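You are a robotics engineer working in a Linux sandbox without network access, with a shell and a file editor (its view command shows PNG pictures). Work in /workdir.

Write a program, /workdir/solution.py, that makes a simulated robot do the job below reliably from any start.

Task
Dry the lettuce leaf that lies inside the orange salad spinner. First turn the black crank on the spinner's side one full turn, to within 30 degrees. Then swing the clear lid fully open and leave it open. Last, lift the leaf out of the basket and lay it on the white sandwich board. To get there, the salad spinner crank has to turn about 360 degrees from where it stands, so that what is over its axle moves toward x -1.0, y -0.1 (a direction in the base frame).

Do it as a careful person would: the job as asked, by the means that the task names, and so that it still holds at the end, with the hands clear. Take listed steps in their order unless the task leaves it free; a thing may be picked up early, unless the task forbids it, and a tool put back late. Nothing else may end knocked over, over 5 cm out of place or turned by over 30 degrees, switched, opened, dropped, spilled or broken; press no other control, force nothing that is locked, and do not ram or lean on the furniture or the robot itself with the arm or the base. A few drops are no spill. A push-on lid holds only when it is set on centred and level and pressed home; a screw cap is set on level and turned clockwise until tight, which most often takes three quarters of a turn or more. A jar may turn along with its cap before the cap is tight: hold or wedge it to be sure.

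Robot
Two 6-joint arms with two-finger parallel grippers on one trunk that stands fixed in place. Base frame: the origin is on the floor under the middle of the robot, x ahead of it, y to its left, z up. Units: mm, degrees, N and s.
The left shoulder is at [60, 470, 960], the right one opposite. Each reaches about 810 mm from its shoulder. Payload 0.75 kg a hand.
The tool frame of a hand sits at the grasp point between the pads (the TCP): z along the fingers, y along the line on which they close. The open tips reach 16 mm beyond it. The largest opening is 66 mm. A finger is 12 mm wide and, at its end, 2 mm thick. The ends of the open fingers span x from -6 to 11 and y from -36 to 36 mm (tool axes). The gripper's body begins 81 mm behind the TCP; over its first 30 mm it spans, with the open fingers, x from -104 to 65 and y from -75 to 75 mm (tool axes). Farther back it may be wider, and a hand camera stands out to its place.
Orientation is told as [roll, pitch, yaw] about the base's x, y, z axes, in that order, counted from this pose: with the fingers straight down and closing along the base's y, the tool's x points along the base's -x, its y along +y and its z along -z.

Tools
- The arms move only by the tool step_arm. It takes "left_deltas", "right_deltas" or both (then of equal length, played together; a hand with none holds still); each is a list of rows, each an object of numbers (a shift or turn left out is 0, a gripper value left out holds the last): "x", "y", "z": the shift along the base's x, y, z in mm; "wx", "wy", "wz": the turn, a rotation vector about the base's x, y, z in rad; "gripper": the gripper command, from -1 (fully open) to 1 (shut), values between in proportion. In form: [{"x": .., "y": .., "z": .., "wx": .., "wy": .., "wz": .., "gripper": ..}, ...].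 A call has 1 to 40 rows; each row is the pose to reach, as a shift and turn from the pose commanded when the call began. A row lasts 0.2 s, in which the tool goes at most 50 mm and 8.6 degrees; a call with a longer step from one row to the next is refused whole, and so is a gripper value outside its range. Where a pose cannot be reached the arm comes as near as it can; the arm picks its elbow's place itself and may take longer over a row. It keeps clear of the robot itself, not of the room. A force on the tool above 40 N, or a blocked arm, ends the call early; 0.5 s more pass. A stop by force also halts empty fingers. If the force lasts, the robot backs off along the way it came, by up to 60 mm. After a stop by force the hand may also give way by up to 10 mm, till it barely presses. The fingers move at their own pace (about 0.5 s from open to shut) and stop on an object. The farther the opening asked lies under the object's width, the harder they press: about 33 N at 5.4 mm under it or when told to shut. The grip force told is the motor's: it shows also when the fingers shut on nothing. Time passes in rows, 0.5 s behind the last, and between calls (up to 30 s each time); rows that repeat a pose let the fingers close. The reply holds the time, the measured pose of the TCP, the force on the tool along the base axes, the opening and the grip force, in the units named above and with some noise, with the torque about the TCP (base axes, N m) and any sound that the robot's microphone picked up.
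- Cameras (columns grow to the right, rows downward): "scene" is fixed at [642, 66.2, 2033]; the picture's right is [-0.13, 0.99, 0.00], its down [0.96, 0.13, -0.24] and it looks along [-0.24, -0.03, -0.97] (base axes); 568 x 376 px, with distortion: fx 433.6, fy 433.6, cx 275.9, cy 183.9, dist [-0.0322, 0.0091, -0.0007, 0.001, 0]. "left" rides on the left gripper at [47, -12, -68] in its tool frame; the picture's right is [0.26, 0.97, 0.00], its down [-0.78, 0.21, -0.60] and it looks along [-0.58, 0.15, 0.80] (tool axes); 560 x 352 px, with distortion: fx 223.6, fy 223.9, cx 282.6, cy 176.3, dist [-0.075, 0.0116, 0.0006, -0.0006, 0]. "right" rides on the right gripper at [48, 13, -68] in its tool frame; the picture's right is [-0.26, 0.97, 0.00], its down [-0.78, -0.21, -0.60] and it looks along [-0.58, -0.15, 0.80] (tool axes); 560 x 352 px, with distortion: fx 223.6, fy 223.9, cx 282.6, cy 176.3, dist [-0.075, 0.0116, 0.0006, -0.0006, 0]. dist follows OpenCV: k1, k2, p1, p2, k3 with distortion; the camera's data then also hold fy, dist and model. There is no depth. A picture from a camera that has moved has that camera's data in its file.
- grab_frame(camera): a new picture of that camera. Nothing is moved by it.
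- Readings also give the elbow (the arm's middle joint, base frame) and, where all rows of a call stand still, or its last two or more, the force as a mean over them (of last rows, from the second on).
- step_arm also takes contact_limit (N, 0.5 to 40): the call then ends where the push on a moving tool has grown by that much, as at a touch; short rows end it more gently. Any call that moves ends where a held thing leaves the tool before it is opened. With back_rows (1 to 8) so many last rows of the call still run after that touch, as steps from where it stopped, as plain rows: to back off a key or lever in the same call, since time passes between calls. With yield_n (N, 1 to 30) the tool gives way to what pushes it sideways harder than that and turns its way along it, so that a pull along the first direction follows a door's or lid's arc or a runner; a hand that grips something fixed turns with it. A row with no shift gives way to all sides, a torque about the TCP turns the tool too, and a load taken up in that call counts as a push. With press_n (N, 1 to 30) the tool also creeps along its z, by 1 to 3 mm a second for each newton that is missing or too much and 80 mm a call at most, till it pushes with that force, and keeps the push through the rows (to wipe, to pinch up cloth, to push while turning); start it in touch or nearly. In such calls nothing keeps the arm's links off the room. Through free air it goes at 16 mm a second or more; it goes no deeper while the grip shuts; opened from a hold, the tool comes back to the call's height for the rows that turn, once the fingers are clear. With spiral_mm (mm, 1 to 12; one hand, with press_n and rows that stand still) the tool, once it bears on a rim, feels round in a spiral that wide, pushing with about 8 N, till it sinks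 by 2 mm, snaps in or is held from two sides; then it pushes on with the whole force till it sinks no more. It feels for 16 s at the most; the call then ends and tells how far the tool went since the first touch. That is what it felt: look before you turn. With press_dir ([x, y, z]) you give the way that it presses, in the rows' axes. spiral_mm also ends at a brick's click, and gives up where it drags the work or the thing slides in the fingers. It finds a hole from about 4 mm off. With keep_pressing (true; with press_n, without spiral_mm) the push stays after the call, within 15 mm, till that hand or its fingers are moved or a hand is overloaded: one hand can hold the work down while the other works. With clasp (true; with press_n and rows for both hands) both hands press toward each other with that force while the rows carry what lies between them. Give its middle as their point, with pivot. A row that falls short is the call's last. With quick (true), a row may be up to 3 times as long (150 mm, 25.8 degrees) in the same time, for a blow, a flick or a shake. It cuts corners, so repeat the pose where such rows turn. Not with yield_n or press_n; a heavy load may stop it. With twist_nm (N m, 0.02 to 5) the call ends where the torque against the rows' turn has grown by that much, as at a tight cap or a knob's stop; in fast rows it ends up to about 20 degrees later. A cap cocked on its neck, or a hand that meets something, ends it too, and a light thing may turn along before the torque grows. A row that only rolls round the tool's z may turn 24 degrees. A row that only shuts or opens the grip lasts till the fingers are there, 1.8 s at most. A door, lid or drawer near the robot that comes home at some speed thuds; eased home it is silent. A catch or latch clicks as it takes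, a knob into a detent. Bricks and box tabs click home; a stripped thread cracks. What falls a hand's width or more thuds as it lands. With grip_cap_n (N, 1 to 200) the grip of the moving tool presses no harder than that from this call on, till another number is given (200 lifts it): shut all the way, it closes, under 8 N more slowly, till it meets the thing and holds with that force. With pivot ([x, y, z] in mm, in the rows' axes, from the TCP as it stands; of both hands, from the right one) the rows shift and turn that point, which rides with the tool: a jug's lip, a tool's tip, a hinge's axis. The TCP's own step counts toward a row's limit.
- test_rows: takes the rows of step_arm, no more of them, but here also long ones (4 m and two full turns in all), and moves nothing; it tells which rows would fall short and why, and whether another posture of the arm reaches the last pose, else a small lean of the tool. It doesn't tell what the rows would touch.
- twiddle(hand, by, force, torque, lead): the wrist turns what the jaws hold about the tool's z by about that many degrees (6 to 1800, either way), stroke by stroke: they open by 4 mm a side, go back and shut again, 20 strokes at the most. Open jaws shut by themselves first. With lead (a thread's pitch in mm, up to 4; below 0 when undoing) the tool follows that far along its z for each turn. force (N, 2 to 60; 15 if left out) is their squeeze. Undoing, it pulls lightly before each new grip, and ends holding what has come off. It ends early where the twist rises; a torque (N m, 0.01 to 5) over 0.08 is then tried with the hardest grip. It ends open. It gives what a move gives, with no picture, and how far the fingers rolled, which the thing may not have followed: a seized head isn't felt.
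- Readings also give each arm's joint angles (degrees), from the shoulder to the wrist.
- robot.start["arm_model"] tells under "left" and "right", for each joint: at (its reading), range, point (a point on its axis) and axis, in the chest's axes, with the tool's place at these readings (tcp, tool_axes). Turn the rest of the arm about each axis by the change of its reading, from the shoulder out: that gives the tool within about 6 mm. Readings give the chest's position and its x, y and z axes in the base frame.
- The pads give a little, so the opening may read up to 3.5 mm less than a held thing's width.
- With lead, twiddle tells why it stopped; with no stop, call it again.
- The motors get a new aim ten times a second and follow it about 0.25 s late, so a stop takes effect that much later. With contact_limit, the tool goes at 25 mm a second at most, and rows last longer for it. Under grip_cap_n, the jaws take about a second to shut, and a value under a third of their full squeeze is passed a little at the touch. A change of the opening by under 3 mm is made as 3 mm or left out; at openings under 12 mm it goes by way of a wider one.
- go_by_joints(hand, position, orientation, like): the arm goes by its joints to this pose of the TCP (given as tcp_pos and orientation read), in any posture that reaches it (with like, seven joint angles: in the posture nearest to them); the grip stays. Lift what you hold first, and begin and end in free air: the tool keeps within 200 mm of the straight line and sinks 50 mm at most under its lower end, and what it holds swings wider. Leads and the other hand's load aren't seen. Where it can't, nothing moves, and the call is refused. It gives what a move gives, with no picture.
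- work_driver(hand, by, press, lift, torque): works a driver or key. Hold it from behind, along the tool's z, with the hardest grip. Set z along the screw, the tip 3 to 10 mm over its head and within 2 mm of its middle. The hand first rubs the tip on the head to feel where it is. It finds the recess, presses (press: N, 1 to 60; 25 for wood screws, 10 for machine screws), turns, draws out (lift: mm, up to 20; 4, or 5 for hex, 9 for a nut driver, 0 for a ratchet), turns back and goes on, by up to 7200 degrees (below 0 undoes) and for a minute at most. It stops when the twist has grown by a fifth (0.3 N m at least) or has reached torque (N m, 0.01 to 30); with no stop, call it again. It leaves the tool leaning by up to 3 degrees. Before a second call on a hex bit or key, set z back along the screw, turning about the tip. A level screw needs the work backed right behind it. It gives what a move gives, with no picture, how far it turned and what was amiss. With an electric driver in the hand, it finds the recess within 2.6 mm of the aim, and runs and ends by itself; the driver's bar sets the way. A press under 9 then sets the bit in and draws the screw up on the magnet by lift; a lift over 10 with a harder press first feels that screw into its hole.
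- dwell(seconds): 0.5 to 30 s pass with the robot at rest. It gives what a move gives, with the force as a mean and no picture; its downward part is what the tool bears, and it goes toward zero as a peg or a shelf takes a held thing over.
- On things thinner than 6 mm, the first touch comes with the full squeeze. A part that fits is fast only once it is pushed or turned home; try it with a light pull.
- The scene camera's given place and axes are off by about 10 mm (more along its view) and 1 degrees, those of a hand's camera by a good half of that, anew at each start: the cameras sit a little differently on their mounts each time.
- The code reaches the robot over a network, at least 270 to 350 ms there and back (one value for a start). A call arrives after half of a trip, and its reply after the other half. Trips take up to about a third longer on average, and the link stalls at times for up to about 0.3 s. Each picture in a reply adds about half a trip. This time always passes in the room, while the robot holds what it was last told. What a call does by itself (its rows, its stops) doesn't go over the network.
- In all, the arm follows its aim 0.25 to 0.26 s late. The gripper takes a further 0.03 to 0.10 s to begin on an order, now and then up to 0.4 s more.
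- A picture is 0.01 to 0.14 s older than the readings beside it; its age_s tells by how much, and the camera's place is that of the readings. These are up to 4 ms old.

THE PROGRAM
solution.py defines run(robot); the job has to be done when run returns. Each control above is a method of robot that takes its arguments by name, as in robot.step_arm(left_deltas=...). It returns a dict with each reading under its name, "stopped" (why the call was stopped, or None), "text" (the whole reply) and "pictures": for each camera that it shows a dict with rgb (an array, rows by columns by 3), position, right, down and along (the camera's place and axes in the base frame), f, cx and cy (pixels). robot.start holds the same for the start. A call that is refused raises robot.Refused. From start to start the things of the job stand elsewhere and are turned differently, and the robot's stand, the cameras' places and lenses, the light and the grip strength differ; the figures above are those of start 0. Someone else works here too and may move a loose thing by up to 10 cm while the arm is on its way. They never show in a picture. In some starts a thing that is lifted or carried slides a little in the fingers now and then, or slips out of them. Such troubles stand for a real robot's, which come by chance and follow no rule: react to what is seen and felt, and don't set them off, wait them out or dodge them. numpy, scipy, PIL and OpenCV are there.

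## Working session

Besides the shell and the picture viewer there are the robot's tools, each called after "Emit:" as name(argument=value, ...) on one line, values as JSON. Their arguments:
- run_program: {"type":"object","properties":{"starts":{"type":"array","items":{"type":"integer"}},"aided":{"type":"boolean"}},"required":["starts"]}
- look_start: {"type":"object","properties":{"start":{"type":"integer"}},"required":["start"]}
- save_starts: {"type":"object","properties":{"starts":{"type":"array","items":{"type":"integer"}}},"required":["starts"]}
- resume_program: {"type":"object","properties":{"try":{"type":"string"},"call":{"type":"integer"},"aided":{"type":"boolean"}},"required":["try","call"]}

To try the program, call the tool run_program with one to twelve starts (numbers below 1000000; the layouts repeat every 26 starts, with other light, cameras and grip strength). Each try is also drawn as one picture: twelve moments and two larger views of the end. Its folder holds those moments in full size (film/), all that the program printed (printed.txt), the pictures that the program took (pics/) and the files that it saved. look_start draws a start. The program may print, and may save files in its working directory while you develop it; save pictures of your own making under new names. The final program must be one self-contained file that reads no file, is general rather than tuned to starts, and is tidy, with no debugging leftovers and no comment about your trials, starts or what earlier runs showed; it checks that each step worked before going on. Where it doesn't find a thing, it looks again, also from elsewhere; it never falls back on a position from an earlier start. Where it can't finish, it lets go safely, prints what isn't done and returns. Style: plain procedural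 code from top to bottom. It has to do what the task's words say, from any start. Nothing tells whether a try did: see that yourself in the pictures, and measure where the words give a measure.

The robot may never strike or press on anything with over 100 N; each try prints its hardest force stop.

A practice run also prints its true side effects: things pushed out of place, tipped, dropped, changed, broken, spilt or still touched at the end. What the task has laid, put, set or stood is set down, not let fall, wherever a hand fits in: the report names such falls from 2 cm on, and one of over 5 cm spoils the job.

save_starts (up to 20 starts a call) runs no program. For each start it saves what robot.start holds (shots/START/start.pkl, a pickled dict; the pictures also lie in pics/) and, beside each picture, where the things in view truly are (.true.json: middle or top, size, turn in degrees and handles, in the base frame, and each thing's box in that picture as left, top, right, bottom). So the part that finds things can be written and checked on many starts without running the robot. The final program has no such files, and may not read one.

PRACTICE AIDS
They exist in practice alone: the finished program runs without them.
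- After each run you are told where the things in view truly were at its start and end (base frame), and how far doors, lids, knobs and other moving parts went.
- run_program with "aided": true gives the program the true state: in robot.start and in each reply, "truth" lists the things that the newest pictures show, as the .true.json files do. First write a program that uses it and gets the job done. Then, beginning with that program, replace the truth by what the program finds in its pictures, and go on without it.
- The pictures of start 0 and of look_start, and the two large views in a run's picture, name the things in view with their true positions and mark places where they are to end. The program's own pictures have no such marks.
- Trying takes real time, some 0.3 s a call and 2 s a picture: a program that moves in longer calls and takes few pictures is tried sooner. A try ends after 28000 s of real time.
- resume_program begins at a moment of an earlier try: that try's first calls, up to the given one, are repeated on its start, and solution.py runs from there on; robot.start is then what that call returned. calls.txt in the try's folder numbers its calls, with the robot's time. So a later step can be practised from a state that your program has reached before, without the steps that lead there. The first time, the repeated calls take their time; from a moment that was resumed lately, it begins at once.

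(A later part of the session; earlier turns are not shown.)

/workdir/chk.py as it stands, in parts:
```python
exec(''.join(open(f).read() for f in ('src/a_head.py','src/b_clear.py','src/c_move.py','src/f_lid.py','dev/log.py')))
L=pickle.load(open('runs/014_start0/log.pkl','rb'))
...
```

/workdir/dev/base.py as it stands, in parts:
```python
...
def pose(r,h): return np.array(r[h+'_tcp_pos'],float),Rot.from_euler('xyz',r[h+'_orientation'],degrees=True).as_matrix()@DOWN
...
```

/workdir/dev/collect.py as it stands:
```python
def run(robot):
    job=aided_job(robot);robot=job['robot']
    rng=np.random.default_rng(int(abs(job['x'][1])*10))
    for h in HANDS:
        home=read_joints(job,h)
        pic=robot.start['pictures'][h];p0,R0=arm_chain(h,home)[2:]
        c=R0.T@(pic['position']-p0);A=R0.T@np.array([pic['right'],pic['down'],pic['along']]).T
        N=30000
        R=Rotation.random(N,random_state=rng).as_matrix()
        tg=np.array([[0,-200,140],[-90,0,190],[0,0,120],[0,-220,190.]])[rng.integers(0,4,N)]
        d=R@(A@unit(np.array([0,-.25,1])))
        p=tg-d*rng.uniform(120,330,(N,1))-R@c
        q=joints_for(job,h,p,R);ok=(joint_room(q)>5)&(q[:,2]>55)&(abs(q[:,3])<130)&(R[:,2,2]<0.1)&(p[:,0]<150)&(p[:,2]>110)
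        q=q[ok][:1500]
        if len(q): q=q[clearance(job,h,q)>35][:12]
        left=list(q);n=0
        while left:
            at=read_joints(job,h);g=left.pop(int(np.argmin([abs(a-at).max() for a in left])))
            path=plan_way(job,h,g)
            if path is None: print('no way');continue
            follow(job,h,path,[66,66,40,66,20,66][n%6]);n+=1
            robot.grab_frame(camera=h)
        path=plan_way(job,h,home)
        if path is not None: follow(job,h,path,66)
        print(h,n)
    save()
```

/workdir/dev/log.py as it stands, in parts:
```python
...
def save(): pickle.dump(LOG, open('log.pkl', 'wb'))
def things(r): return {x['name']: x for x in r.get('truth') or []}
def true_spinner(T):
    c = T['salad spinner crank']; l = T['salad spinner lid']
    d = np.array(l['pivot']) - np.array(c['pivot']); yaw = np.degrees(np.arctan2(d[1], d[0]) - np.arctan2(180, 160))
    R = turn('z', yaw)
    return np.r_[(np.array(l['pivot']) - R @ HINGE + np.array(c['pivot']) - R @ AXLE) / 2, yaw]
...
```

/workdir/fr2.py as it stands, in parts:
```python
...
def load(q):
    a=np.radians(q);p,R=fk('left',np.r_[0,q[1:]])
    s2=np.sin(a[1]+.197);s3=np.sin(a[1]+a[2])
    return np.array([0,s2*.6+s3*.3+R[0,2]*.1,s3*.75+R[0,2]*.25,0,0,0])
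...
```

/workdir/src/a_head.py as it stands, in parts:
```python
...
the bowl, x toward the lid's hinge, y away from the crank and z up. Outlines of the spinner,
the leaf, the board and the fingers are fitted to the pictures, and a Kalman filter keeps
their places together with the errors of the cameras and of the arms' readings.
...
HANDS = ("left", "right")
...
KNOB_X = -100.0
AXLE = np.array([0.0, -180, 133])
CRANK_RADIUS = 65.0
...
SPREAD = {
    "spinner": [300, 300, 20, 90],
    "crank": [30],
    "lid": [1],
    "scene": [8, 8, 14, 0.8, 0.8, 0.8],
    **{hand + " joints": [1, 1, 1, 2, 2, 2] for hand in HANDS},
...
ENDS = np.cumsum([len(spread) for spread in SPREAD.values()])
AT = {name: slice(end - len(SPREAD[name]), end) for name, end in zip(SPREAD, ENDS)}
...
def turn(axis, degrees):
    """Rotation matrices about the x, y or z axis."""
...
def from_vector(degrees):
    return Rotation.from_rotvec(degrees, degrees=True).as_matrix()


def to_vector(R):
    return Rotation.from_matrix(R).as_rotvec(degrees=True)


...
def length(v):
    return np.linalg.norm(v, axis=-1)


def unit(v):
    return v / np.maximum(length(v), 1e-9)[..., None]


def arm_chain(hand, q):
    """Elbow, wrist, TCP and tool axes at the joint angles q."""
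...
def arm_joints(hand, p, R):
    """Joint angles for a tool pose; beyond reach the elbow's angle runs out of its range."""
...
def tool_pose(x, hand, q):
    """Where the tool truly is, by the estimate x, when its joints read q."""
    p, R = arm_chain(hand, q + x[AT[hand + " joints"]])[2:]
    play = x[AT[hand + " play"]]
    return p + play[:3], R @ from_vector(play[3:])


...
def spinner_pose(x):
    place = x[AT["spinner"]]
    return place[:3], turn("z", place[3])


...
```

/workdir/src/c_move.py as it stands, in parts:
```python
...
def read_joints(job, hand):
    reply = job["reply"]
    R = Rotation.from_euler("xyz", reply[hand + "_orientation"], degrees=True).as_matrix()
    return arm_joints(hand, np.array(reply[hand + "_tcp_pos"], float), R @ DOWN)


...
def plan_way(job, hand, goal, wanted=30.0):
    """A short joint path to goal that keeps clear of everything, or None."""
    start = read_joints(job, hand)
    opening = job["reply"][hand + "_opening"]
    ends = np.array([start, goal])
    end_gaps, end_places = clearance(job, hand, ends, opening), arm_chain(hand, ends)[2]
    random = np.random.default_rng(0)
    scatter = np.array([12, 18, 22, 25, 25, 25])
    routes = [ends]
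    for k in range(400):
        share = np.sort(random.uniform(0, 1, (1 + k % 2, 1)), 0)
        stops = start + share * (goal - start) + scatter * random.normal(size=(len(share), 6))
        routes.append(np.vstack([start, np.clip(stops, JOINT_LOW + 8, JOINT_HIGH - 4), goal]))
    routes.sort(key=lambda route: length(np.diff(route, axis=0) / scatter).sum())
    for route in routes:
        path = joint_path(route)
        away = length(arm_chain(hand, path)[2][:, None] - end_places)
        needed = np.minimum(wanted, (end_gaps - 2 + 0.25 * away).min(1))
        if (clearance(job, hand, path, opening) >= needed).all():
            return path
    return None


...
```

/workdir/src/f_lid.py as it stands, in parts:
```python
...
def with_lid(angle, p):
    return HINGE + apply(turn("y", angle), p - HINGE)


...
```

View /workdir/m.png

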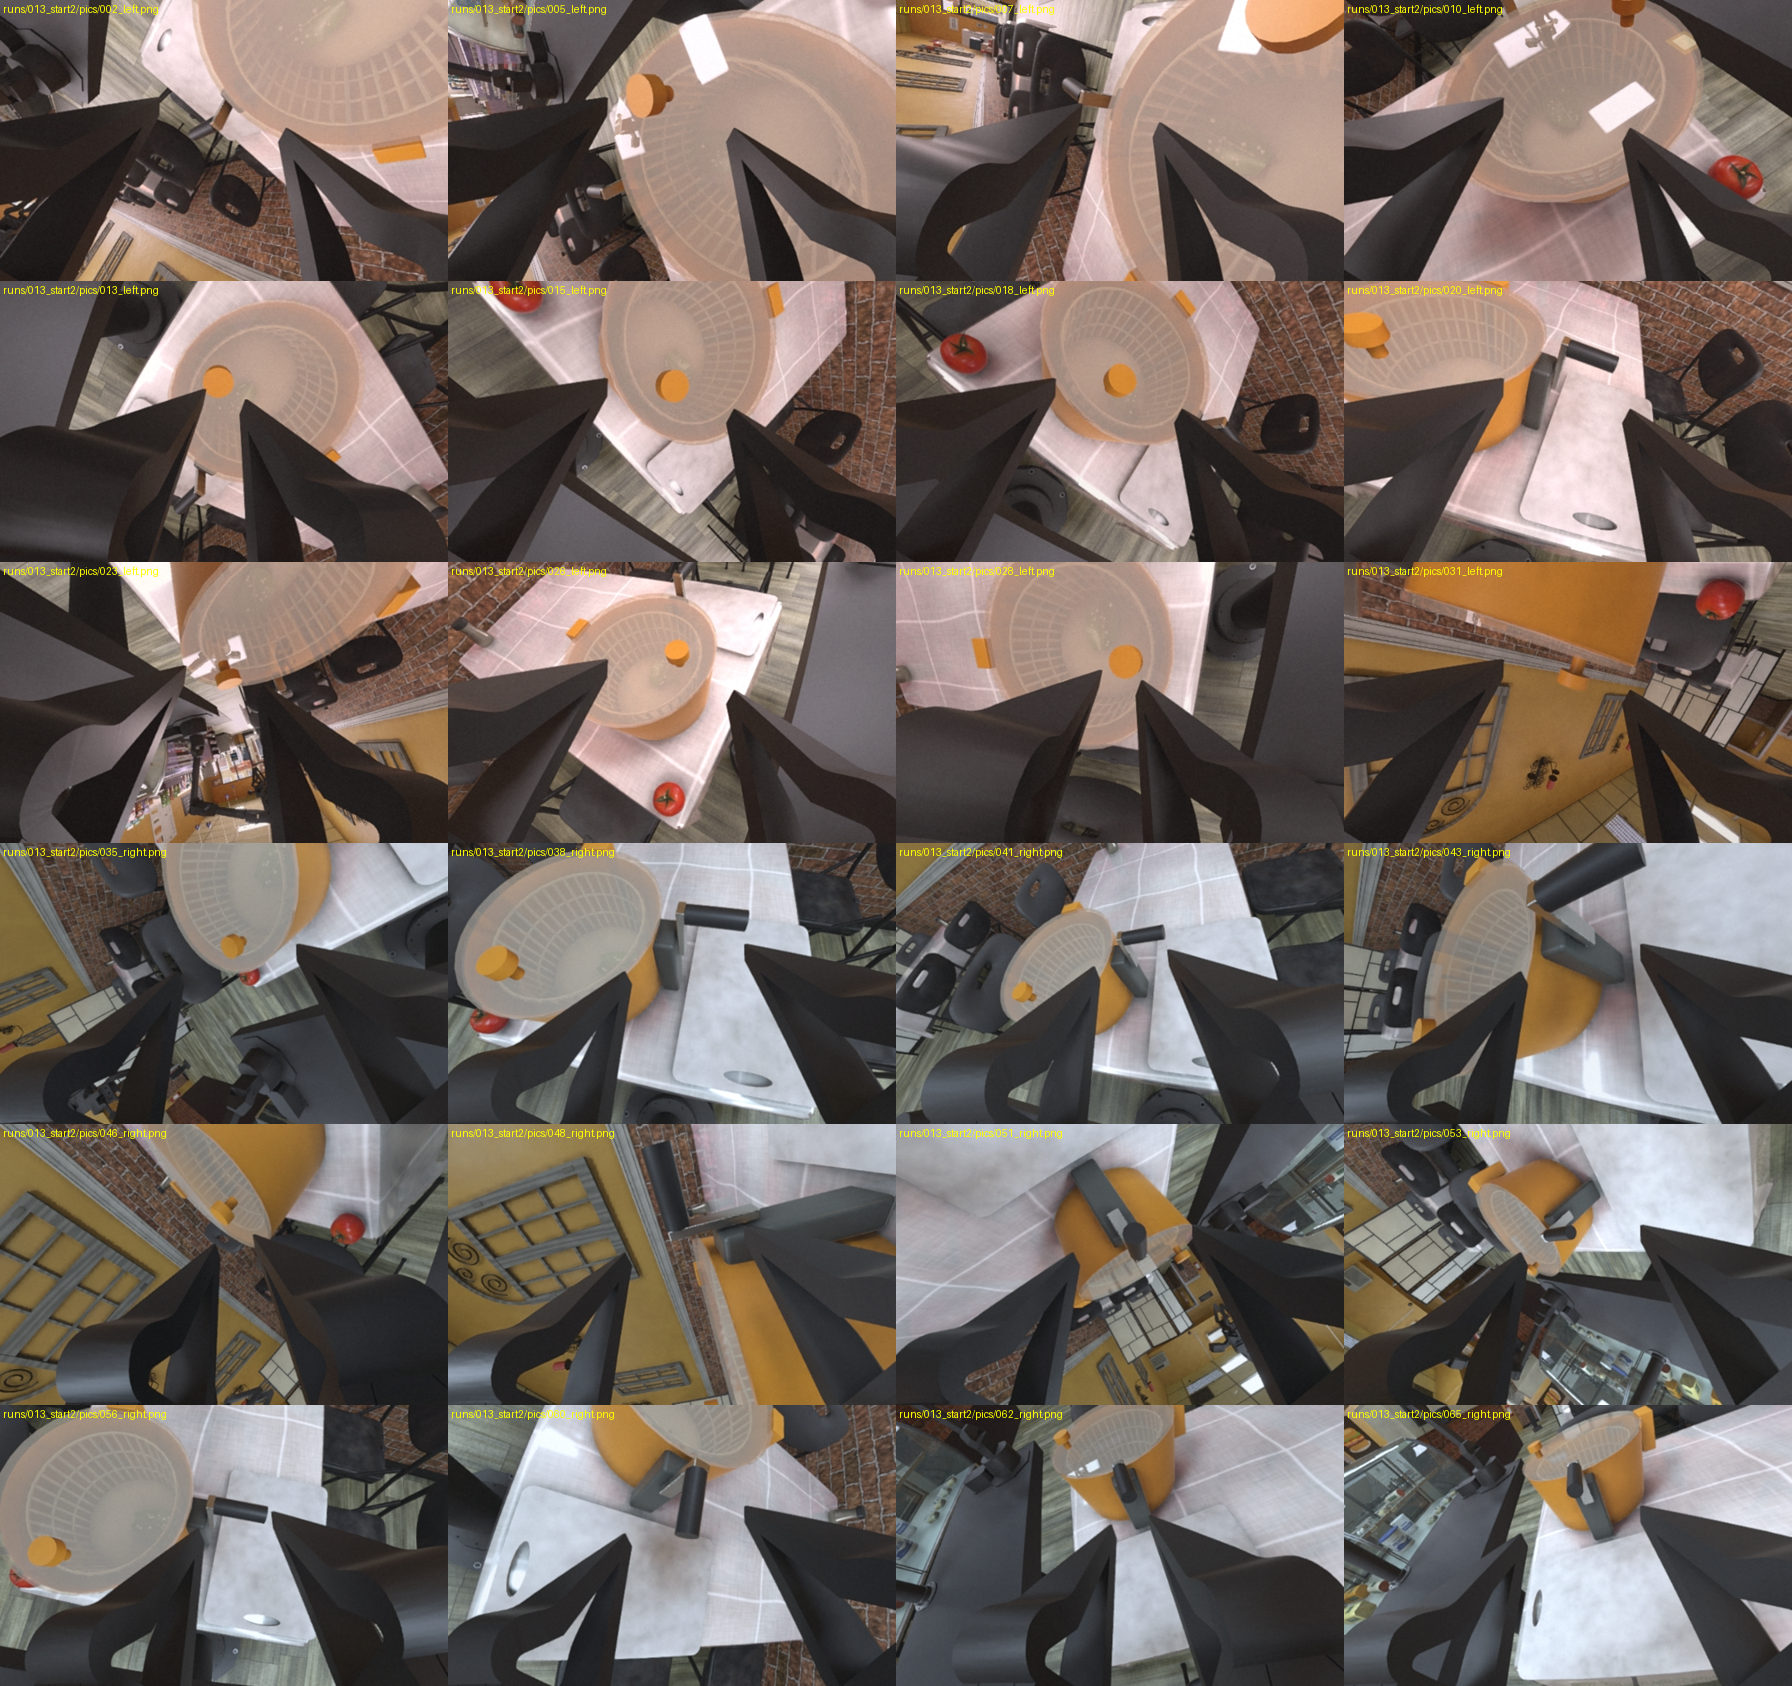

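```bash
cd /workdir && cat > src/d_see.py <<'EOF'
# ---------------------------------------------------------------- outlines in pictures

ORANGE, DARK, GREEN, PALE = range(4)


def rings(*levels, x=0.0):
    """Points on level circles, each given as (radius, z)."""
    angles = np.linspace(0, 2 * np.pi, 36, endpoint=False)
    return np.array([(x + r * np.cos(a), r * np.sin(a), z) for r, z in levels for a in angles])


def block(xs, ys, zs):
    return np.array([(x, y, z) for x in xs for y in ys for z in zs], float)


def solid(frame, tone, contrast, slack, points, above=-np.inf, open_top=False):
    """A convex part: its faces, and points along its edges with the two faces that meet there.

    It is told from its background by a step of about contrast in the given tone, and its shape
    is good to slack mm. With open_top, the near rim counts as its outline.
    """
    hull = ConvexHull(points)
    edges = []
    for face, corners in enumerate(hull.simplices):
        for k, other in enumerate(hull.neighbors[face]):
            first, second = hull.equations[[face, other], :3]
            if other > face and first @ second < 0.9999:
                a, b = hull.points[np.delete(corners, k)]
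                count = int(length(b - a) / (2 * slack + 1)) + 1
                edges += [(a + (i + 0.5) / count * (b - a), unit(b - a), first, second)
                          for i in range(count)]
    edges = np.array(edges)
    return {"frame": frame, "tone": tone, "contrast": contrast, "slack": slack,
            "open_top": open_top, "edges": edges[edges[:, 0, 2] > above],
            "faces": np.unique(hull.equations.round(5), axis=0)}


def make_parts(D):
    finger = np.vstack([block((D['xa0'], D['xb0']), (D['y0'], D['y0']+D['t0']), (D['tz'],)), [(D['xa1'], D['y1'], -16), (15, 1, -16), (D['xb2'], D['t1'], -16), (-10, D['t1'], -16)]])
    root = np.vstack([block((-14, 16), (0.5, 15), (-14,)), block((-28, 31), (1, 27), (-45, -70))])
    return {
    "bowl": solid("spinner", ORANGE, 0.35, 1.0, rings((D['br0'], D['bz0']), (D['br1'], D['bz1']), (D['br'], D['bz'])), 40, True),
    "lid": solid("lid", ORANGE, 0.12, 1.0, rings((D['lr'], D['bz']+1), (D['lr'], D['lz'])), D['lz']-1),
    "knob": solid("lid", ORANGE, 0.35, 0.3, rings((D['kr'], D['kz0']), (D['kr'], D['kz1']), x=KNOB_X)),
    "stem": solid("lid", ORANGE, 0.35, 0.3, rings((D['sr'], D['sz']), (D['sr'], D['kz0']+2), x=KNOB_X)),
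    "hinge": solid("spinner", ORANGE, 0.35, 0.7, block((D['hx0'], D['hx1']), (-D['hy'], D['hy']), (D['hz0'], D['hz1']))),
    "gearbox": solid("spinner", DARK, 0.5, 1.0, block((-D['gx'], D['gx']), (D['gy0'], D['gy1']), (0, D['gz'])), 10),
    "arm": solid("crank", DARK, 1, 1, block((-7, 7), (-9, 0), (-10, 77)), np.inf),
    "handle": solid("crank", DARK, 0.5, 0.4, rings((D['r'], D['cy0']), (D['r'], D['cy1']), x=CRANK_RADIUS)[:, [1, 2, 0]]),
    "finger +": solid("finger +", DARK, 0.5, 0.2, finger, -12),
    "finger -": solid("finger -", DARK, 0.5, 0.2, finger * [1, -1, 1], -12),
    "root +": solid("finger +", DARK, 1, 1, root, np.inf),
    "root -": solid("finger -", DARK, 1, 1, root * [1, -1, 1], np.inf),
    }

D = dict(br0=125, bz0=0, br1=150, bz1=35, br=150, bz=175, lr=150, lz=183, kr=18, kz0=203, kz1=217, sr=7.5, sz=183,
  hx0=150, hx1=175, hy=25, hz0=100, hz1=188, gx=22, gy0=-175, gy1=-145, gz=155, r=11, cy0=-10, cy1=-80,
  xa0=-1, xb0=7, y0=0, t0=1, tz=16, xa1=-14, y1=0, xb2=15, t1=14)
PARTS = make_parts(D)
FINGERS = ("finger +", "finger -", "root +", "root -")
SHUT_SPINNER = ("bowl", "lid", "knob", "stem", "hinge", "gearbox", "arm", "handle")


def picture_axes(picture):
    axes = np.array([picture["right"], picture["down"], picture["along"]], float)
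    return Rotation.from_matrix(axes.T).as_matrix()


def make_view(job, camera, picture):
    rgb = cv2.GaussianBlur(np.asarray(picture["rgb"], np.float32), (0, 0), 0.6)
    red, green, blue = np.moveaxis(np.log(rgb + 12), -1, 0)
    tones = [red - blue, -np.log(np.minimum(rgb.max(-1), 160) + 25),
             green - (red + blue) / 2 - np.maximum(red - green, 0) * 2, (red + green + blue) / 3]
    view = {"camera": camera, "picture": picture, "rgb": rgb, "tones": tones, "slopes": {}}
    if camera in HANDS:
        offset, axes = view["mount"] = job["mount"][camera]
        R = picture_axes(picture) @ axes.T
        view["joints"] = arm_joints(camera, np.array(picture["position"]) - R @ offset, R)
        view["opening"] = job["reply"][camera + "_opening"]
    return view


def frames(x, view):
    """The origin and axes of each moving frame, as the camera of this view has them."""
    origin, axes = spinner_pose(x)
    lid = x[AT["lid"]][0]
    poses = {"spinner": (origin, axes),
             "crank": (origin + axes @ AXLE, axes @ turn("y", -x[AT["crank"]][0])),
             "lid": (origin + axes @ with_lid(lid, np.zeros(3)), axes @ turn("y", lid))}
    camera = view["camera"]
    if camera in HANDS:
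        p, R = tool_pose(x, camera, view["joints"])
        error = x[AT[camera + " mount"]]
        eye = p + R @ (view["mount"][0] + error[:3])
        sight = R @ view["mount"][1] @ from_vector(error[3:])
        poses["finger +"] = (p + R[:, 1] * view["opening"] / 2, R)
        poses["finger -"] = (p - R[:, 1] * view["opening"] / 2, R)
    else:
        error = x[AT["scene"]]
        eye = np.array(view["picture"]["position"]) + error[:3]
        sight = picture_axes(view["picture"]) @ from_vector(error[3:])
    return {name: ((p - eye) @ sight, sight.T @ R) for name, (p, R) in poses.items()}


def to_pixels(picture, C):
    depth = np.maximum(C[..., 2], 0.4 * length(C[..., :2]))
    a, b = C[..., 0] / depth, C[..., 1] / depth
    k1, k2, p1, p2, k3 = picture.get("dist", np.zeros(5))
    r2 = a * a + b * b
    bulge = 1 + r2 * (k1 + r2 * (k2 + r2 * k3))
    u = a * bulge + 2 * p1 * a * b + p2 * (r2 + 2 * a * a)
    v = b * bulge + 2 * p2 * a * b + p1 * (r2 + 2 * b * b)
    return np.stack([picture["f"] * u + picture["cx"],
                     picture.get("fy", picture["f"]) * v + picture["cy"]], -1)


def in_picture(view, pixels, border=3):
    size = np.array(view["rgb"].shape[1::-1])
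    return ((pixels > border) & (pixels < size - 1 - border)).all(-1)


def hidden(C, part, pose):
    """Which points, given in the camera's frame, lie in or behind a part."""
    normals = part["faces"][:, :3] @ pose[1].T
    at_eye = part["faces"][:, 3] - normals @ pose[0] - 1.0
    rate = C @ normals.T
    crossing = -at_eye / np.where(abs(rate) > 1e-9, rate, 1e-9)
    return np.where(rate < 0, crossing, 0).max(1) < np.where(rate >= 0, crossing, 1).min(1)


def outline(x, view, names):
    """The visible outline points of the named parts, a few pixels apart."""
    poses, picture = frames(x, view), view["picture"]
    blockers = set(names) | set(FINGERS if view["camera"] in HANDS else ())
    pieces = []
    for name in names:
        part = PARTS[name]
        origin, axes = poses[part["frame"]]
        point, along, first, second = np.moveaxis(part["edges"], 1, 0)
        facing = [(((point + origin @ axes) * normal).sum(1) < 0)
                  & ~(part["open_top"] & (normal[:, 2] > 0.99)) for normal in (first, second)]
        onward = (second - first) * np.where(facing[0], 1, -1)[:, None]
        C = origin + point @ axes.T
        pixels = to_pixels(picture, C)
        kept = np.flatnonzero((facing[0] != facing[1]) & in_picture(view, pixels))
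        kept = kept[np.unique((pixels[kept] // 4) @ [1, 1000], return_index=True)[1]]
        for other in blockers - {name}:
            kept = kept[~hidden(C[kept], PARTS[other], poses[PARTS[other]["frame"]])]
        kept = kept[::len(kept) // 70 + 1]
        front = np.where(facing[0][:, None], first, second)[kept]
        onward = unit(onward[kept] - front * (onward[kept] * front).sum(1, keepdims=True))
        tangent, outward = (to_pixels(picture, C[kept] + 0.05 * step @ axes.T) - pixels[kept]
                            for step in (along[kept], onward))
        normal = unit(tangent[:, ::-1] * [1, -1])
        normal *= np.where((normal * outward).sum(1, keepdims=True) < 0, -1, 1)
        piece = {key: np.full(len(kept), part[key]) for key in ("frame", "tone", "contrast")}
        piece.update(name=np.full(len(kept), name), point=point[kept], normal=normal,
                     count=np.full(len(kept), len(kept)),
                     slack=part["slack"] * picture["f"] / C[kept, 2])
        pieces.append(piece)
    return {key: np.concatenate([piece[key] for piece in pieces]) for key in pieces[0]}


def project(x, view, points):
    C = np.zeros_like(points["point"])
    for frame, (origin, axes) in frames(x, view).items():
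        own = points["frame"] == frame
        C[own] = origin + points["point"][own] @ axes.T
    return to_pixels(view["picture"], C)


def linearise(x, view, points):
    """The points' pixels, and how they move with each number of the estimate."""
    pixels = project(x, view, points)
    J = np.zeros(pixels.shape + (len(x),))
    for name, place in AT.items():
        if name.startswith(view["camera"]) or not name.startswith(HANDS + ("scene",)):
            for k in range(place.start, place.stop):
                J[..., k] = (project(x + 0.01 * np.eye(len(x))[k], view, points) - pixels) / 0.01
    return pixels, J


def sample(image, pixels):
    pixels = np.asarray(pixels, np.float32)
    return cv2.remap(image, pixels[..., 0], pixels[..., 1], cv2.INTER_LINEAR)


def edge_score(view, points, pixels, blur):
    """From 0 to 1, how well the picture shows each point's edge at each of its trial pixels."""
    score = np.zeros(pixels.shape[:2], np.float32)
    for tone in np.unique(points["tone"]):
        if (tone, blur) not in view["slopes"]:
            smooth = cv2.GaussianBlur(view["tones"][tone], (0, 0), blur)
            view["slopes"][tone, blur] = np.dstack(np.gradient(smooth)[::-1]) * 2.5 * (blur + 0.6)
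        own = points["tone"] == tone
        slope = sample(view["slopes"][tone, blur], pixels[own])
        normal = points["normal"][own, None].astype(np.float32)
        step = -slope[..., 0] * normal[..., 0] - slope[..., 1] * normal[..., 1]
        step = abs(step) if tone == PALE else np.maximum(step, 0)
        aligned = step**2 / (slope[..., 0]**2 + slope[..., 1]**2 + 1e-9)
        score[own] = aligned**2 * step / np.hypot(step, points["contrast"][own, None])
    return score


def search(x, P, view, names, seed):
    """Try many estimates within the spread P, and narrow in on those that suit the picture."""
    points = outline(x, view, names)
    if len(points["name"]) < 8:
        return x
    pixels, J = linearise(x, view, points)
    root = np.linalg.cholesky(P)
    sizes, ways = np.linalg.svd(J.reshape(-1, len(x)) @ root, full_matrices=False)[1:]
    ways = root @ ways[:10].T
    reach = sizes[0] / np.sqrt(len(pixels))
    random = np.random.default_rng(seed)
    trials = random.normal(size=(2500, 10)) * random.uniform(0.4, 1.6, (2500, 1))
    trials[0] = 0
    for blur in (8, 6, 4, 4, 3, 2, 2):
        if blur > max(0.7 * reach, 2):
            continue
        moved = pixels[:, None] + np.swapaxes(J @ ways @ trials.T, 1, 2)
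        merit = 6 / np.sqrt(points["count"] + 20) @ edge_score(view, points, moved, blur)
        best = trials[np.argsort(0.5 * (trials**2).sum(1) - merit)[:25]]
        mates = random.integers(0, 25, (3, 700))
        trials = np.vstack([best, best[mates[0] // 2] + 0.45 * (best[mates[1]] - best[mates[2]])])
    return x + ways @ trials[0]


def nearest_edges(view, points, pixels, width):
    """How far along its normal each point's edge lies, and how clear it is."""
    steps = np.arange(-2 * width, 2 * width + 0.1, 0.5)
    normal = points["normal"][:, None]
    score = edge_score(view, points, pixels[:, None] + steps[:, None] * normal, 1)
    peak = np.zeros(score.shape, bool)
    peak[:, 1:-1] = (score[:, 1:-1] >= score[:, :-2]) & (score[:, 1:-1] > score[:, 2:])
    pick = (score**2 * peak / (1 + (steps / width)**2)).argmax(1)
    across = steps[pick, None] + np.arange(-2.5, 2.6, 0.5)
    colour = sample(view["rgb"], pixels[:, None] + across[..., None] * normal)
    jump = colour[:, :1] - colour[:, -1:]
    inside = np.clip(((colour - colour[:, -1:]) * jump).sum(2) / ((jump**2).sum(2) + 1), 0, 1)
    return steps[pick] + 0.5 * (inside - 0.5).sum(1), (score * peak)[np.arange(len(pick)), pick]


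def refine(prior, P, x, view, names):
    """Iterated Kalman update from the start x: the estimate, its spread and how each part fits.

    A part's fit is the number of its outline points that lie on an edge, and of all in view.
    """
    knowledge = np.linalg.inv(P)
    for width in (4, 3, 2, 1.5):
        points = outline(x, view, names)
        if len(points["name"]) < 8:
            return prior, P, {name: np.zeros(2) for name in names}
        pixels, J = linearise(x, view, points)
        miss, clear = nearest_edges(view, points, pixels, width)
        H = (J * points["normal"][..., None]).sum(1)
        noise = 0.4**2 + points["slack"]**2
        step = np.zeros_like(x)
        for _ in range(4):
            rest = (miss - H @ step)**2 / (noise + (0.4 * width)**2)
            weight = clear**2 / (noise * (1 + points["count"] / 8) * (1 + rest / 2)**2)
            total = knowledge + (H.T * weight) @ H
            step = np.linalg.solve(total, (H.T * weight) @ miss + knowledge @ (prior - x))
        x = x + step
    good = (clear > 0.35) & (rest < 3)
    view["last"] = (points, pixels, miss, clear, good, H, weight, step)
    fits = {name: np.array([good[points["name"] == name].sum(), (points["name"] == name).sum()])
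            for name in names}
    P = np.linalg.inv(total)
    return x, (P + P.T) / 2, fits


EOF
cat > vd.py <<'EOF'
import glob,time,sys,copy
exec(''.join(open(f).read() for f in sorted(glob.glob('src/*.py'))+['dev/log.py']))
from PIL import Image
def job_of(start):
    job={'reply':start,'x':np.zeros(ENDS[-1]),'P':np.diag(np.concatenate(list(SPREAD.values())).astype(float)**2),'mount':{}}
    for h in HANDS:
        p,R=arm_chain(h,read_joints(job,h))[2:];pic=start['pictures'][h]
        job['mount'][h]=((pic['position']-p)@R,R.T@picture_axes(pic))
    return job
def setvar(P,name,s):
    a=AT[name];P[a,:]=0;P[:,a]=0;P[a,a]=np.diag(np.broadcast_to(np.array(s,float)**2,a.stop-a.start))
def draw(view,x=None,names=None,s=2,text='',x0=None):
    im=cv2.resize(np.array(view['picture']['rgb'],np.uint8),None,fx=s,fy=s,interpolation=cv2.INTER_CUBIC)
    def dots(px,c):
        for u in px: cv2.circle(im,tuple(np.round(((u+.5)*s-.5)*8).astype(int)),8,c,-1,cv2.LINE_AA,3)
    if x0 is not None: dots(project(x0,view,outline(x0,view,names)),(60,60,255))
    if x is not None: dots(project(x,view,outline(x,view,names)),(0,255,255))
    elif 'last' in view:
        pts,px,miss,clear,good=view['last'][:5];dots(px[good],(0,255,0));dots(px[~good],(255,0,255))
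    cv2.putText(im,text,(4,14),0,.45,(255,255,0));return im
def sheet(ims,cols,out='m.png'):
    h=max(i.shape[0] for i in ims);w=max(i.shape[1] for i in ims)
    M=np.zeros((h*((len(ims)+cols-1)//cols),w*cols,3),np.uint8)
    for j,i in enumerate(ims): M[h*(j//cols):h*(j//cols)+i.shape[0],w*(j%cols):w*(j%cols)+i.shape[1]]=i
    Image.fromarray(M).save(out)
def fs(f): return ' '.join('%s %d/%d'%(k[:4],*v) for k,v in f.items() if v[1])
EOF
cat > v1.py <<'EOF'
exec(open('vd.py').read())
out=[]
for st in (0,2,6,10,15,17):
    L=pickle.load(open(f'runs/013_start{st}/log.pkl','rb'));job=job_of(L[0][1]);job['x'][:4]=true_spinner(things(L[0][1]))
    setvar(job['P'],'spinner',.1);setvar(job['P'],'crank',.1);setvar(job['P'],'lid',.01);ims=[]
    for n,r,k in L:
        if n!='grab_frame':continue
        h=k['camera'];job['reply']=r;v=make_view(job,h,r['pictures'][h]);x,P=job['x'],job['P'];t=time.time()
        x[AT[h+' play']]=0;setvar(P,h+' play',[4,4,4,1.5,1.5,1.5])
        x,P,f0=refine(x,P,search(x,P,v,FINGERS,0),v,FINGERS)
        x1,P1,f=refine(x,P,search(x,P,v,SHUT_SPINNER,0),v,SHUT_SPINNER+FINGERS)
        g=sum(f[n] for n in SHUT_SPINNER)
        print(st,h,'%.2f'%(g[0]/g[1]),x1[AT[h+' joints']],x1[AT[h+' play']],x1[AT[h+' mount']],'%.1fs'%(time.time()-t)) if st==2 or g[0]/g[1]<.5 else 0
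        ims.append(draw(v,s=1,text=fs(f),x0=x,names=SHUT_SPINNER))
        if g[0]/g[1]>.5: job['x'],job['P']=x1,P1;v['slopes']={};out.append((st,h,v,x1.copy()))
    sheet(ims[::2],3,f'/tmp/fit{st}.png')
pickle.dump(out,open('/tmp/fits.pkl','wb'))
EOF
python3 v1.py
```

```text
0 left 0.39 [-0.2  0.1 -0.  -2.7  0.5 -0.4] [-3.7  2.4 -5.9 -0.2  0.4  0.5] [-4.2 -0.6  0.2 -0.5  0.  -0.4] 0.1s
0 left 0.43 [ 0.2 -0.  -0.  -2.7  0.2 -0.3] [ 1.8 -0.5 -2.2  0.6  0.4 -0.1] [-4.1 -0.4  0.2 -0.6 -0.1 -0.5] 0.1s
0 left 0.33 [ 0.1 -0.2  0.3 -2.7  0.  -0.5] [-2.5  1.2 -1.3  0.3  0.5  0.3] [-3.9 -0.2  0.2 -0.7 -0.2 -0.5] 0.1s
2 left 0.79 [-0.6  0.3  0.   1.4  0.   1.6] [ 0.1 -0.9 -0.4 -0.6  0.6  0.9] [ 0.9  2.2  3.8 -0.2  0.  -0.2] 0.1s
2 left 0.54 [-0.5  0.2 -0.   1.4  0.2  2.5] [-0.4  0.4  0.2 -0.4 -0.1  1.3] [ 1.1  2.3  4.  -0.4 -0.  -0.2] 0.1s
2 left 0.74 [-0.6  0.3 -0.2  1.5  0.4  2.5] [ 0.4 -0.6  0.2 -0.1  0.8  0.1] [ 1.1  2.3  4.  -0.5 -0.  -0.2] 0.1s
2 left 0.54 [-0.5  0.3 -0.2  1.3  0.5  2.4] [ 0.9  0.4  1.7  0.2  0.6 -0.3] [ 1.1  2.3  4.1 -0.5 -0.  -0.2] 0.1s
2 left 0.76 [-0.5  0.3 -0.3  1.4  0.6  2.3] [ 1.2  0.1  0.1  0.1  0.7 -0.1] [ 1.1  2.8  3.9 -0.4 -0.3 -0.3] 0.1s
2 left 0.84 [-0.6  0.3 -0.4  1.6  0.6  2.3] [-0.1 -0.7  0.5 -0.1  1.   0.5] [ 1.2  2.8  4.  -0.4 -0.3 -0.2] 0.1s
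2 left 0.69 [-0.6  0.3 -0.4  1.7  0.7  2.4] [-0.4 -0.4  0.1 -0.   0.8  0.6] [ 1.2  2.8  4.  -0.5 -0.3 -0.2] 0.1s
2 left 0.69 [-0.6  0.3 -0.4  1.7  0.6  2.4] [ 1.2  1.5  0.3 -0.9  0.2 -0.3] [ 1.2  2.8  4.  -0.5 -0.3 -0.2] 0.1s
2 left 0.57 [-0.5  0.2 -0.4  1.7  0.5  2.4] [ 1.7  0.6  1.  -0.5  1.3  0. ] [ 1.2  2.8  4.  -0.4 -0.3 -0.2] 0.1s
2 left 0.62 [-0.6  0.3 -0.4  1.6  0.6  2.4] [-0.9 -1.3  0.3  0.4  0.9 -0. ] [ 1.1  2.8  4.  -0.4 -0.3 -0.2] 0.1s
2 left 0.84 [-0.6  0.3 -0.4  1.6  0.6  2.3] [-1.3 -3.5  1.1 -0.4  0.4  0.1] [ 1.1  2.9  3.9 -0.4 -0.4 -0.3] 0.1s
2 left 0.42 [-0.5  0.3 -0.4  1.5  0.5  2.5] [ 1.   0.1 -4.1 -0.5  0.8  1. ] [ 1.2  2.9  4.  -0.4 -0.4 -0.3] 0.1s
2 right 0.61 [ 0.3 -0.4 -0.3 -0.4 -0.6 -0.4] [-0.5  0.   0.4  0.4  0.2 -0.2] [ 3.6 -3.7  3.4 -0.1 -0.2 -0.2] 0.1s
2 right 0.69 [ 1.2 -0.5  0.  -2.6 -1.5 -1.7] [-4.1  1.8  2.   1.1  0.3 -2.5] [ 4.1 -3.7  4.2 -0.4 -0.1  0.4] 0.1s
2 right 0.83 [ 1.3 -0.7  0.3 -3.1 -1.6 -2. ] [-3.9 -0.7  1.8  0.9  0.2 -1.6] [ 4.2 -4.1  4.2 -0.4  0.1  0.3] 0.1s
2 right 0.71 [ 1.4 -0.5  0.3 -3.6 -1.7 -2.1] [ 0.8  0.6 -3.   1.1  0.7 -1.3] [ 4.4 -4.   4.3 -0.5  0.1  0.4] 0.1s
2 right 0.49 [ 1.5 -0.3  0.2 -3.5 -1.5 -2.1] [-2.   1.2 -1.7  1.   0.8 -0.7] [ 4.4 -3.9  4.3 -0.6  0.   0.4] 0.1s
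2 right 0.27 [ 1.4 -0.6  0.4 -3.3 -1.7 -2.2] [-1.6 -3.4  0.3 -0.3  0.2  0.3] [ 4.4 -4.   4.3 -0.5  0.1  0.4] 0.1s
2 right 0.66 [ 1.5 -0.5  0.5 -4.1 -1.7 -1.9] [-2.4 -1.4 -2.8  1.   0.2 -1. ] [ 4.5 -3.9  4.4 -0.7  0.1  0.4] 0.1s
2 right 0.64 [ 1.4 -0.6  0.6 -4.1 -1.7 -2.1] [-2.2 -2.4 -0.9  1.   0.6 -0.9] [ 4.6 -3.8  4.5 -0.7  0.   0.4] 0.1s
2 right 0.75 [ 1.4 -0.7  0.8 -4.  -1.8 -2. ] [-4.8 -3.  -3.4  1.3  1.7  0.3] [ 4.5 -4.   4.4 -0.7  0.1  0.4] 0.1s
2 right 0.68 [ 1.5 -0.7  0.8 -4.1 -1.7 -2.1] [-1.4 -2.6 -1.5  0.4  1.6 -0.7] [ 4.6 -3.9  4.4 -0.7  0.   0.4] 0.1s
2 right 0.70 [ 1.4 -0.7  0.8 -4.1 -1.7 -2.1] [-0.1 -2.6  1.1  0.8  0.5 -0.5] [ 4.6 -4.   4.3 -0.7  0.1  0.4] 0.1s
2 right 0.69 [ 1.4 -0.6  0.7 -4.1 -1.6 -2.3] [-1.7 -1.9 -1.1  0.5  0.6 -1.1] [ 4.6 -3.9  4.3 -0.7  0.1  0.4] 0.1s
6 right 0.50 [ 1.3 -0.6  1.2 -4.7 -2.8  0.8] [ 1.3 -1.3  2.2 -1.  -0.4  1.8] [-3.9 -0.2  7.7 -0.6  0.4 -0.4] 0.1s
6 right 0.39 [ 1.4 -0.5  1.3 -4.7 -2.5  1. ] [-1.6 -1.7  4.1  0.2 -1.   1.2] [-3.6 -0.4  8.6 -1.1  0.5 -0.5] 0.1s
10 left 0.48 [ 0.8  0.2  0.6  0.2  1.1 -0.3] [ 0.7  4.1 -4.  -0.  -1.2 -1. ] [-1.   4.3  7.2 -0.4  0.1 -0.4] 0.1s
10 left 0.40 [ 0.5  0.7  0.1  0.8  1.4 -0.6] [-0.3  1.6 -5.2 -2.2  1.1 -0.9] [-1.2  4.2  7.1 -0.3  0.2 -0.4] 0.1s
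10 left 0.43 [ 0.8  0.2  0.5  0.1  1.2 -0.4] [ 2.1  3.  -4.1 -1.4  0.5 -1.4] [-1.2  4.   7.3 -0.3  0.3 -0.4] 0.1s
15 left 0.32 [ 1.   0.4  0.  -1.2 -2.6 -0.7] [-1.8 -2.6  2.6  0.2 -1.6  0.7] [ 1.8 -3.4  4.2 -0.4  0.1 -1.1] 0.1s
15 left 0.48 [ 1.  -1.3  1.  -0.3 -0.7 -0.1] [-10.5   6.   -2.2  -0.4   1.5  -0.1] [ 2.3 -3.3  3.4 -0.6 -0.1 -1.1] 0.1s
15 left 0.42 [ 0.9 -1.1  0.8 -0.  -0.5 -0.4] [-7.  -0.1 -3.1  1.5  2.1 -0.9] [ 2.4 -3.2  3.5 -0.7 -0.1 -1.2] 0.1s
15 left 0.27 [ 0.9 -0.8  0.3 -0.2  0.1 -0.1] [-0.6  1.3  4.  -0.2  1.8 -0.7] [ 2.2 -3.5  3.4 -0.6  0.1 -1.1] 0.1s
15 right 0.49 [-1.3 -1.4  1.3  3.1  0.  -0.5] [ 2.2  0.3 -1.4  2.   1.   0.9] [ 5.5  2.4 -2.7 -0.6  0.2  0.6] 0.1s
17 left 0.45 [ 0.6  0.1 -0.2 -2.   0.6  3.4] [ 1.1  2.2  1.8 -1.4  0.8  0. ] [-7.6  2.5  9.9 -0.3  0.1 -0.9] 0.1s
17 left 0.29 [ 0.7 -0.1  0.  -1.7  0.3  3.3] [ 1.2  1.1 -1.5 -0.6  3.   1.1] [-7.6  2.8  9.8 -0.2 -0.  -0.9] 0.1s
```

View /tmp/fit2.png

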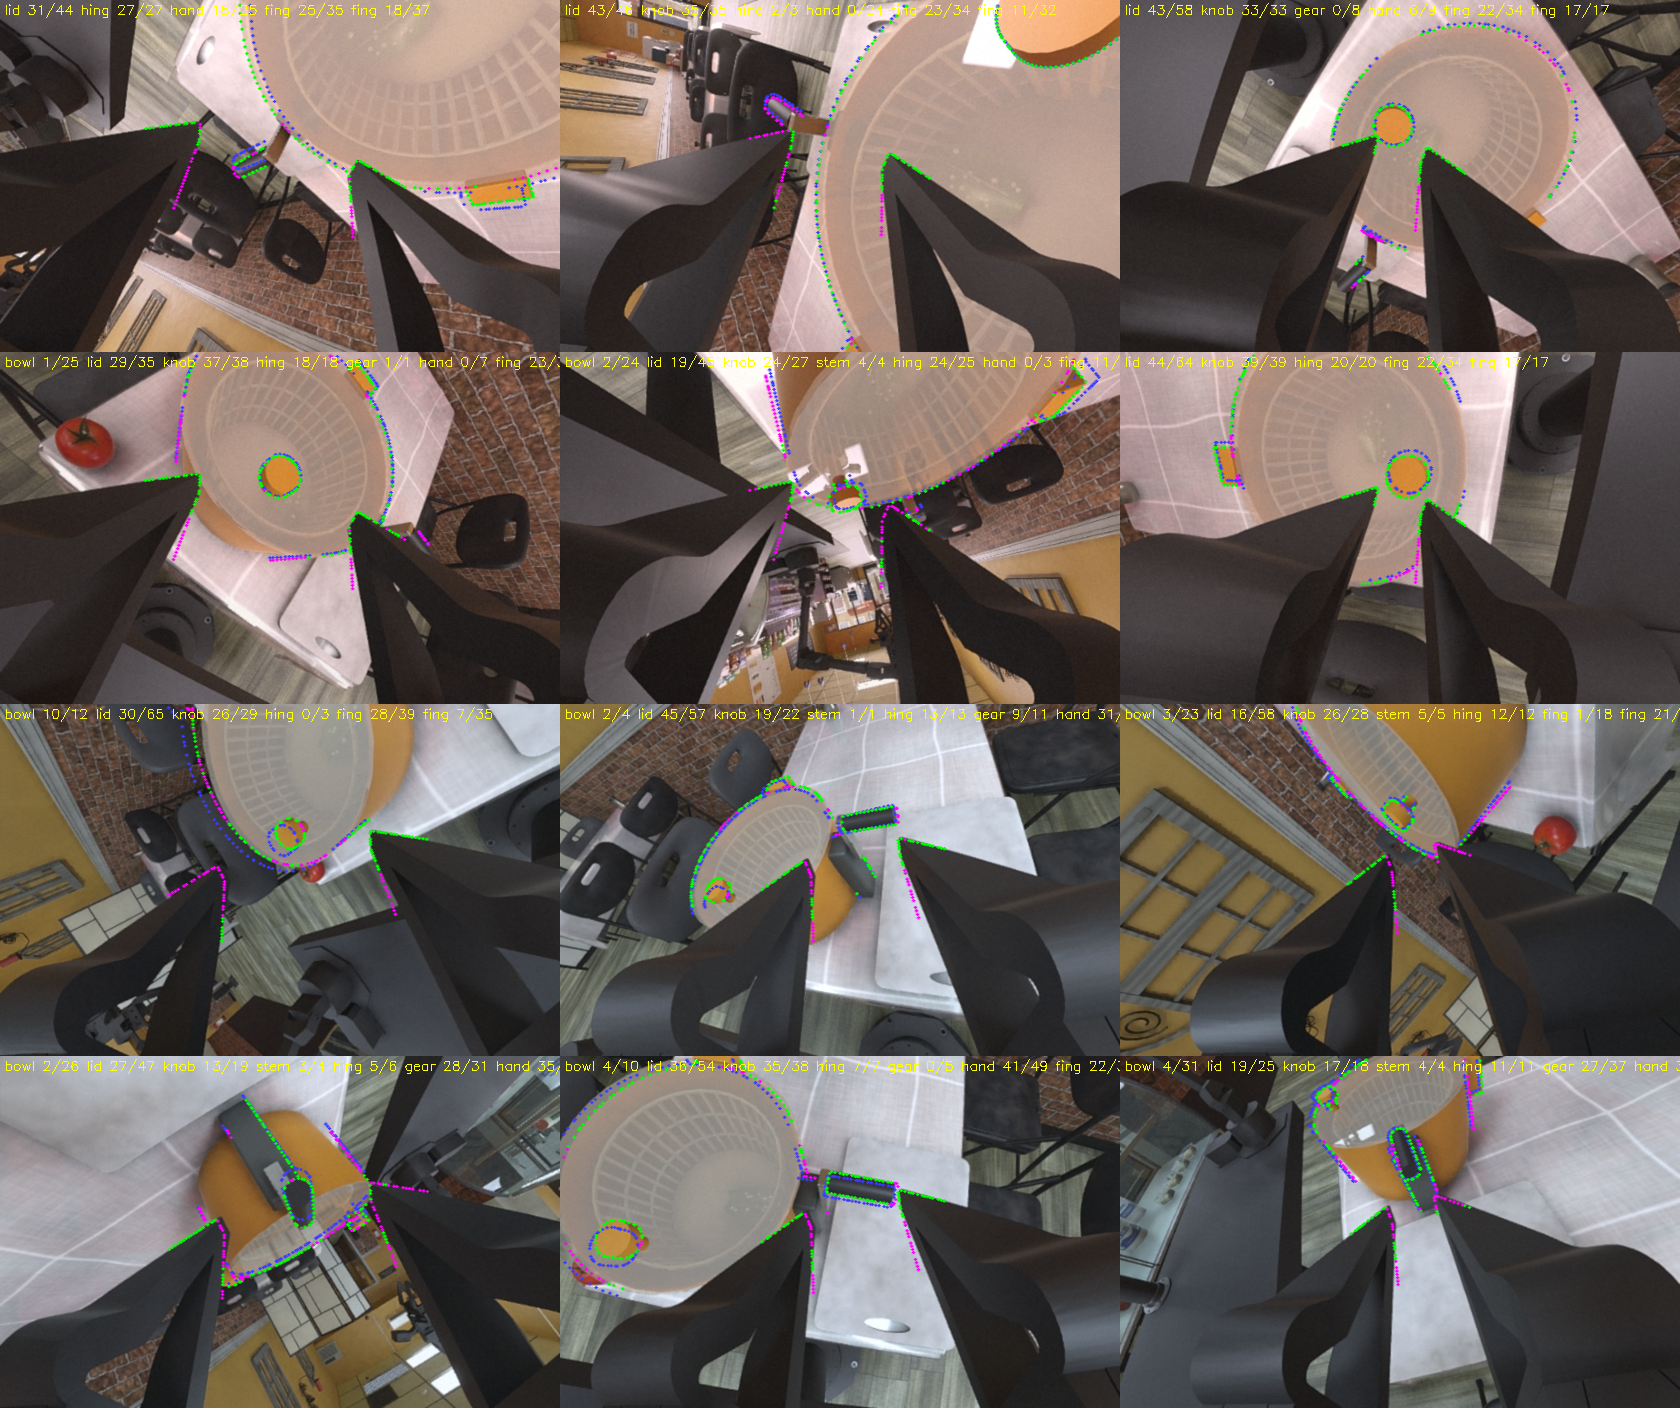

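```bash
cd /workdir && python3 - <<'EOF'
s=open('src/d_see.py').read()
a=s.index('    "bowl": solid');b=s.index('    "knob": solid')
s=s[:a]+'''    "bowl": solid("spinner", ORANGE, 0.15, 1.0, rings((D['br0'], D['bz0']), (D['br1'], D['bz1']), (D['br2'], 100), (D['br'], D['bz']), (D['lr'], D['lz'])), 45),
    "rim": solid("spinner", ORANGE, 0.35, 1.0, rings((D['br']-5, D['bz']-20), (D['br'], D['rz'])), D['rz']-0.1, True),
'''+s[b:]
s=s.replace('("bowl", "lid", "knob"','("bowl", "rim", "knob"').replace("for other in blockers - {name}:",'for other in blockers - {name, "rim", "bowl" if name == "rim" else name}:')
s=s.replace("br0=125, bz0=0, br1=150, bz1=35,","br0=115, bz0=0, br1=140, bz1=40, br2=145, rz=175,").replace("xa1=-14","xa1=-10").replace("(-10, D['t1'], -16)","(-7, D['t1'], -16)")
open('src/d_see.py','w').write(s)
EOF
python3 v1.py | wc -l; cat > v2.py <<'EOF'
exec(open('vd.py').read())
from scipy.spatial import cKDTree
F=pickle.load(open('/tmp/fits.pkl','rb'))
groups=sorted({(s,h) for s,h,_,_ in F});G={g:[x for s,h,_,x in F if (s,h)==g][-1] for g in groups}
free=[k for k in D if k not in ('br0','bz0','bz1','tz')]
D0=dict(D);nd=len(free);N=nd+12*len(groups)+6*len(F)
X=[]
for s,h,v,x in F:
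    y=G[s,h].copy();y[AT[h+' play']]=0
    from scipy.optimize import least_squares
    def r(p):
        y[AT[h+' play']]=p;a=frames(y,v)['spinner'];b=frames(x,v)['spinner'];return np.r_[a[0]-b[0],to_vector(a[1]@b[1].T)]
    r(least_squares(r,np.zeros(6)).x);X.append(y)
def dense(part,pose,v):
    o,A=pose;p,_,f,g=np.moveaxis(part['edges'],1,0)
    fa=[(((p+o@A)*n).sum(1)<0)&~(part['open_top']&(n[:,2]>.99)) for n in (f,g)]
    return to_pixels(v['picture'],o+p[fa[0]!=fa[1]]@A.T)
for width in (5,4,3,3,2,2,1.5):
    PARTS.update(make_parts(D));alt=[make_parts({**D,k:D[k]+.02}) for k in free]
    ch=[[n for n in PARTS if len(PARTS[n]['edges']) and (a[n]['edges'].shape!=PARTS[n]['edges'].shape or abs(a[n]['edges']-PARTS[n]['edges']).max()>0)] for a in alt]
    A=np.zeros((N,N));b=np.zeros(N);tot={}
    for i,(s,h,v,_) in enumerate(F):
        x=X[i];pts=outline(x,v,SHUT_SPINNER+FINGERS);px,J=linearise(x,v,pts);miss,clear=nearest_edges(v,pts,px,width);v['slopes']={}
        H=(J*pts['normal'][...,None]).sum(1);Hd=np.zeros((len(px),nd));po=frames(x,v)
        for j in range(nd):
            for n in ch[j]:
                m=pts['name']==n
                if m.any():
                    d=dense(alt[j][n],po[PARTS[n]['frame']],v);dd,k=cKDTree(d).query(px[m]);Hd[m,j]=np.where(dd<.2,((d[k]-px[m])*pts['normal'][m]).sum(1)/.02,0)
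        g=nd+12*groups.index((s,h));idx=np.r_[:nd,g:g+12,N-6*len(F)+6*i+np.arange(6)]
        HH=np.c_[Hd,H[:,AT[h+' joints']],H[:,AT[h+' mount']],H[:,AT[h+' play']]]
        noise=.16+pts['slack']**2;rest=miss**2/(noise+(.4*width)**2);w=clear**2/(noise*(1+pts['count']/8)*(1+rest/2)**2)
        A[np.ix_(idx,idx)]+=(HH.T*w)@HH;b[idx]+=(HH.T*w)@miss
        pw=1/np.array([2.5,2.5,2.5,1,1,1])**2;A[idx[-6:],idx[-6:]]+=pw;b[idx[-6:]]-=pw*x[AT[h+' play']]
        for n in set(pts['name']): m=pts['name']==n;tot.setdefault(n,[]).extend(zip(miss[m],clear[m]))
    for k,(s,h) in enumerate(groups):
        x=[x for f,x in zip(F,X) if f[:2]==(s,h)][0];idx=nd+12*k+np.arange(12);pw=1/np.array(SPREAD[h+' joints']+SPREAD[h+' mount'])**2
        A[idx,idx]+=pw;b[idx]-=pw*np.r_[x[AT[h+' joints']],x[AT[h+' mount']]]
    idx=np.arange(nd);A[idx,idx]+=1/25;b[idx]-=np.array([D[k]-D0[k] for k in free])/25
    C=np.linalg.inv(A);d=C@b
    for j,k in enumerate(free):D[k]+=d[j]
    for i,(s,h,v,_) in enumerate(F):
        g=nd+12*groups.index((s,h));X[i][AT[h+' joints']]+=d[g:g+6];X[i][AT[h+' mount']]+=d[g+6:g+12];X[i][AT[h+' play']]+=d[N-6*len(F)+6*i:][:6]
    print(width,{str(n):'%.2f'%np.median([abs(m) for m,c in t if c>.35]) for n,t in tot.items()})
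print(', '.join('%s=%.1f(%.1f)'%(k,D[k],C[j,j]**.5) for j,k in enumerate(free)))
for s,h in groups:
    xs=np.array([x for f,x in zip(F,X) if f[:2]==(s,h)]);print(s,h,len(xs),xs[0,AT[h+' joints']],xs[0,AT[h+' mount']],xs[:,AT[h+' play']].std(0))
pickle.dump((D,X),open('/tmp/ba.pkl','wb'))
EOF
python3 v2.py
```

```text
27Traceback (most recent call last):
  File "/workdir/v2.py", line 29, in <module>
    d=dense(alt[j][n],po[PARTS[n]['frame']],v);dd,k=cKDTree(d).query(px[m]);Hd[m,j]=np.where(dd<.2,((d[k]-px[m])*pts['normal'][m]).sum(1)/.02,0)
                                                                                                     ~^^^
IndexError: index 0 is out of bounds for axis 0 with size 0
```

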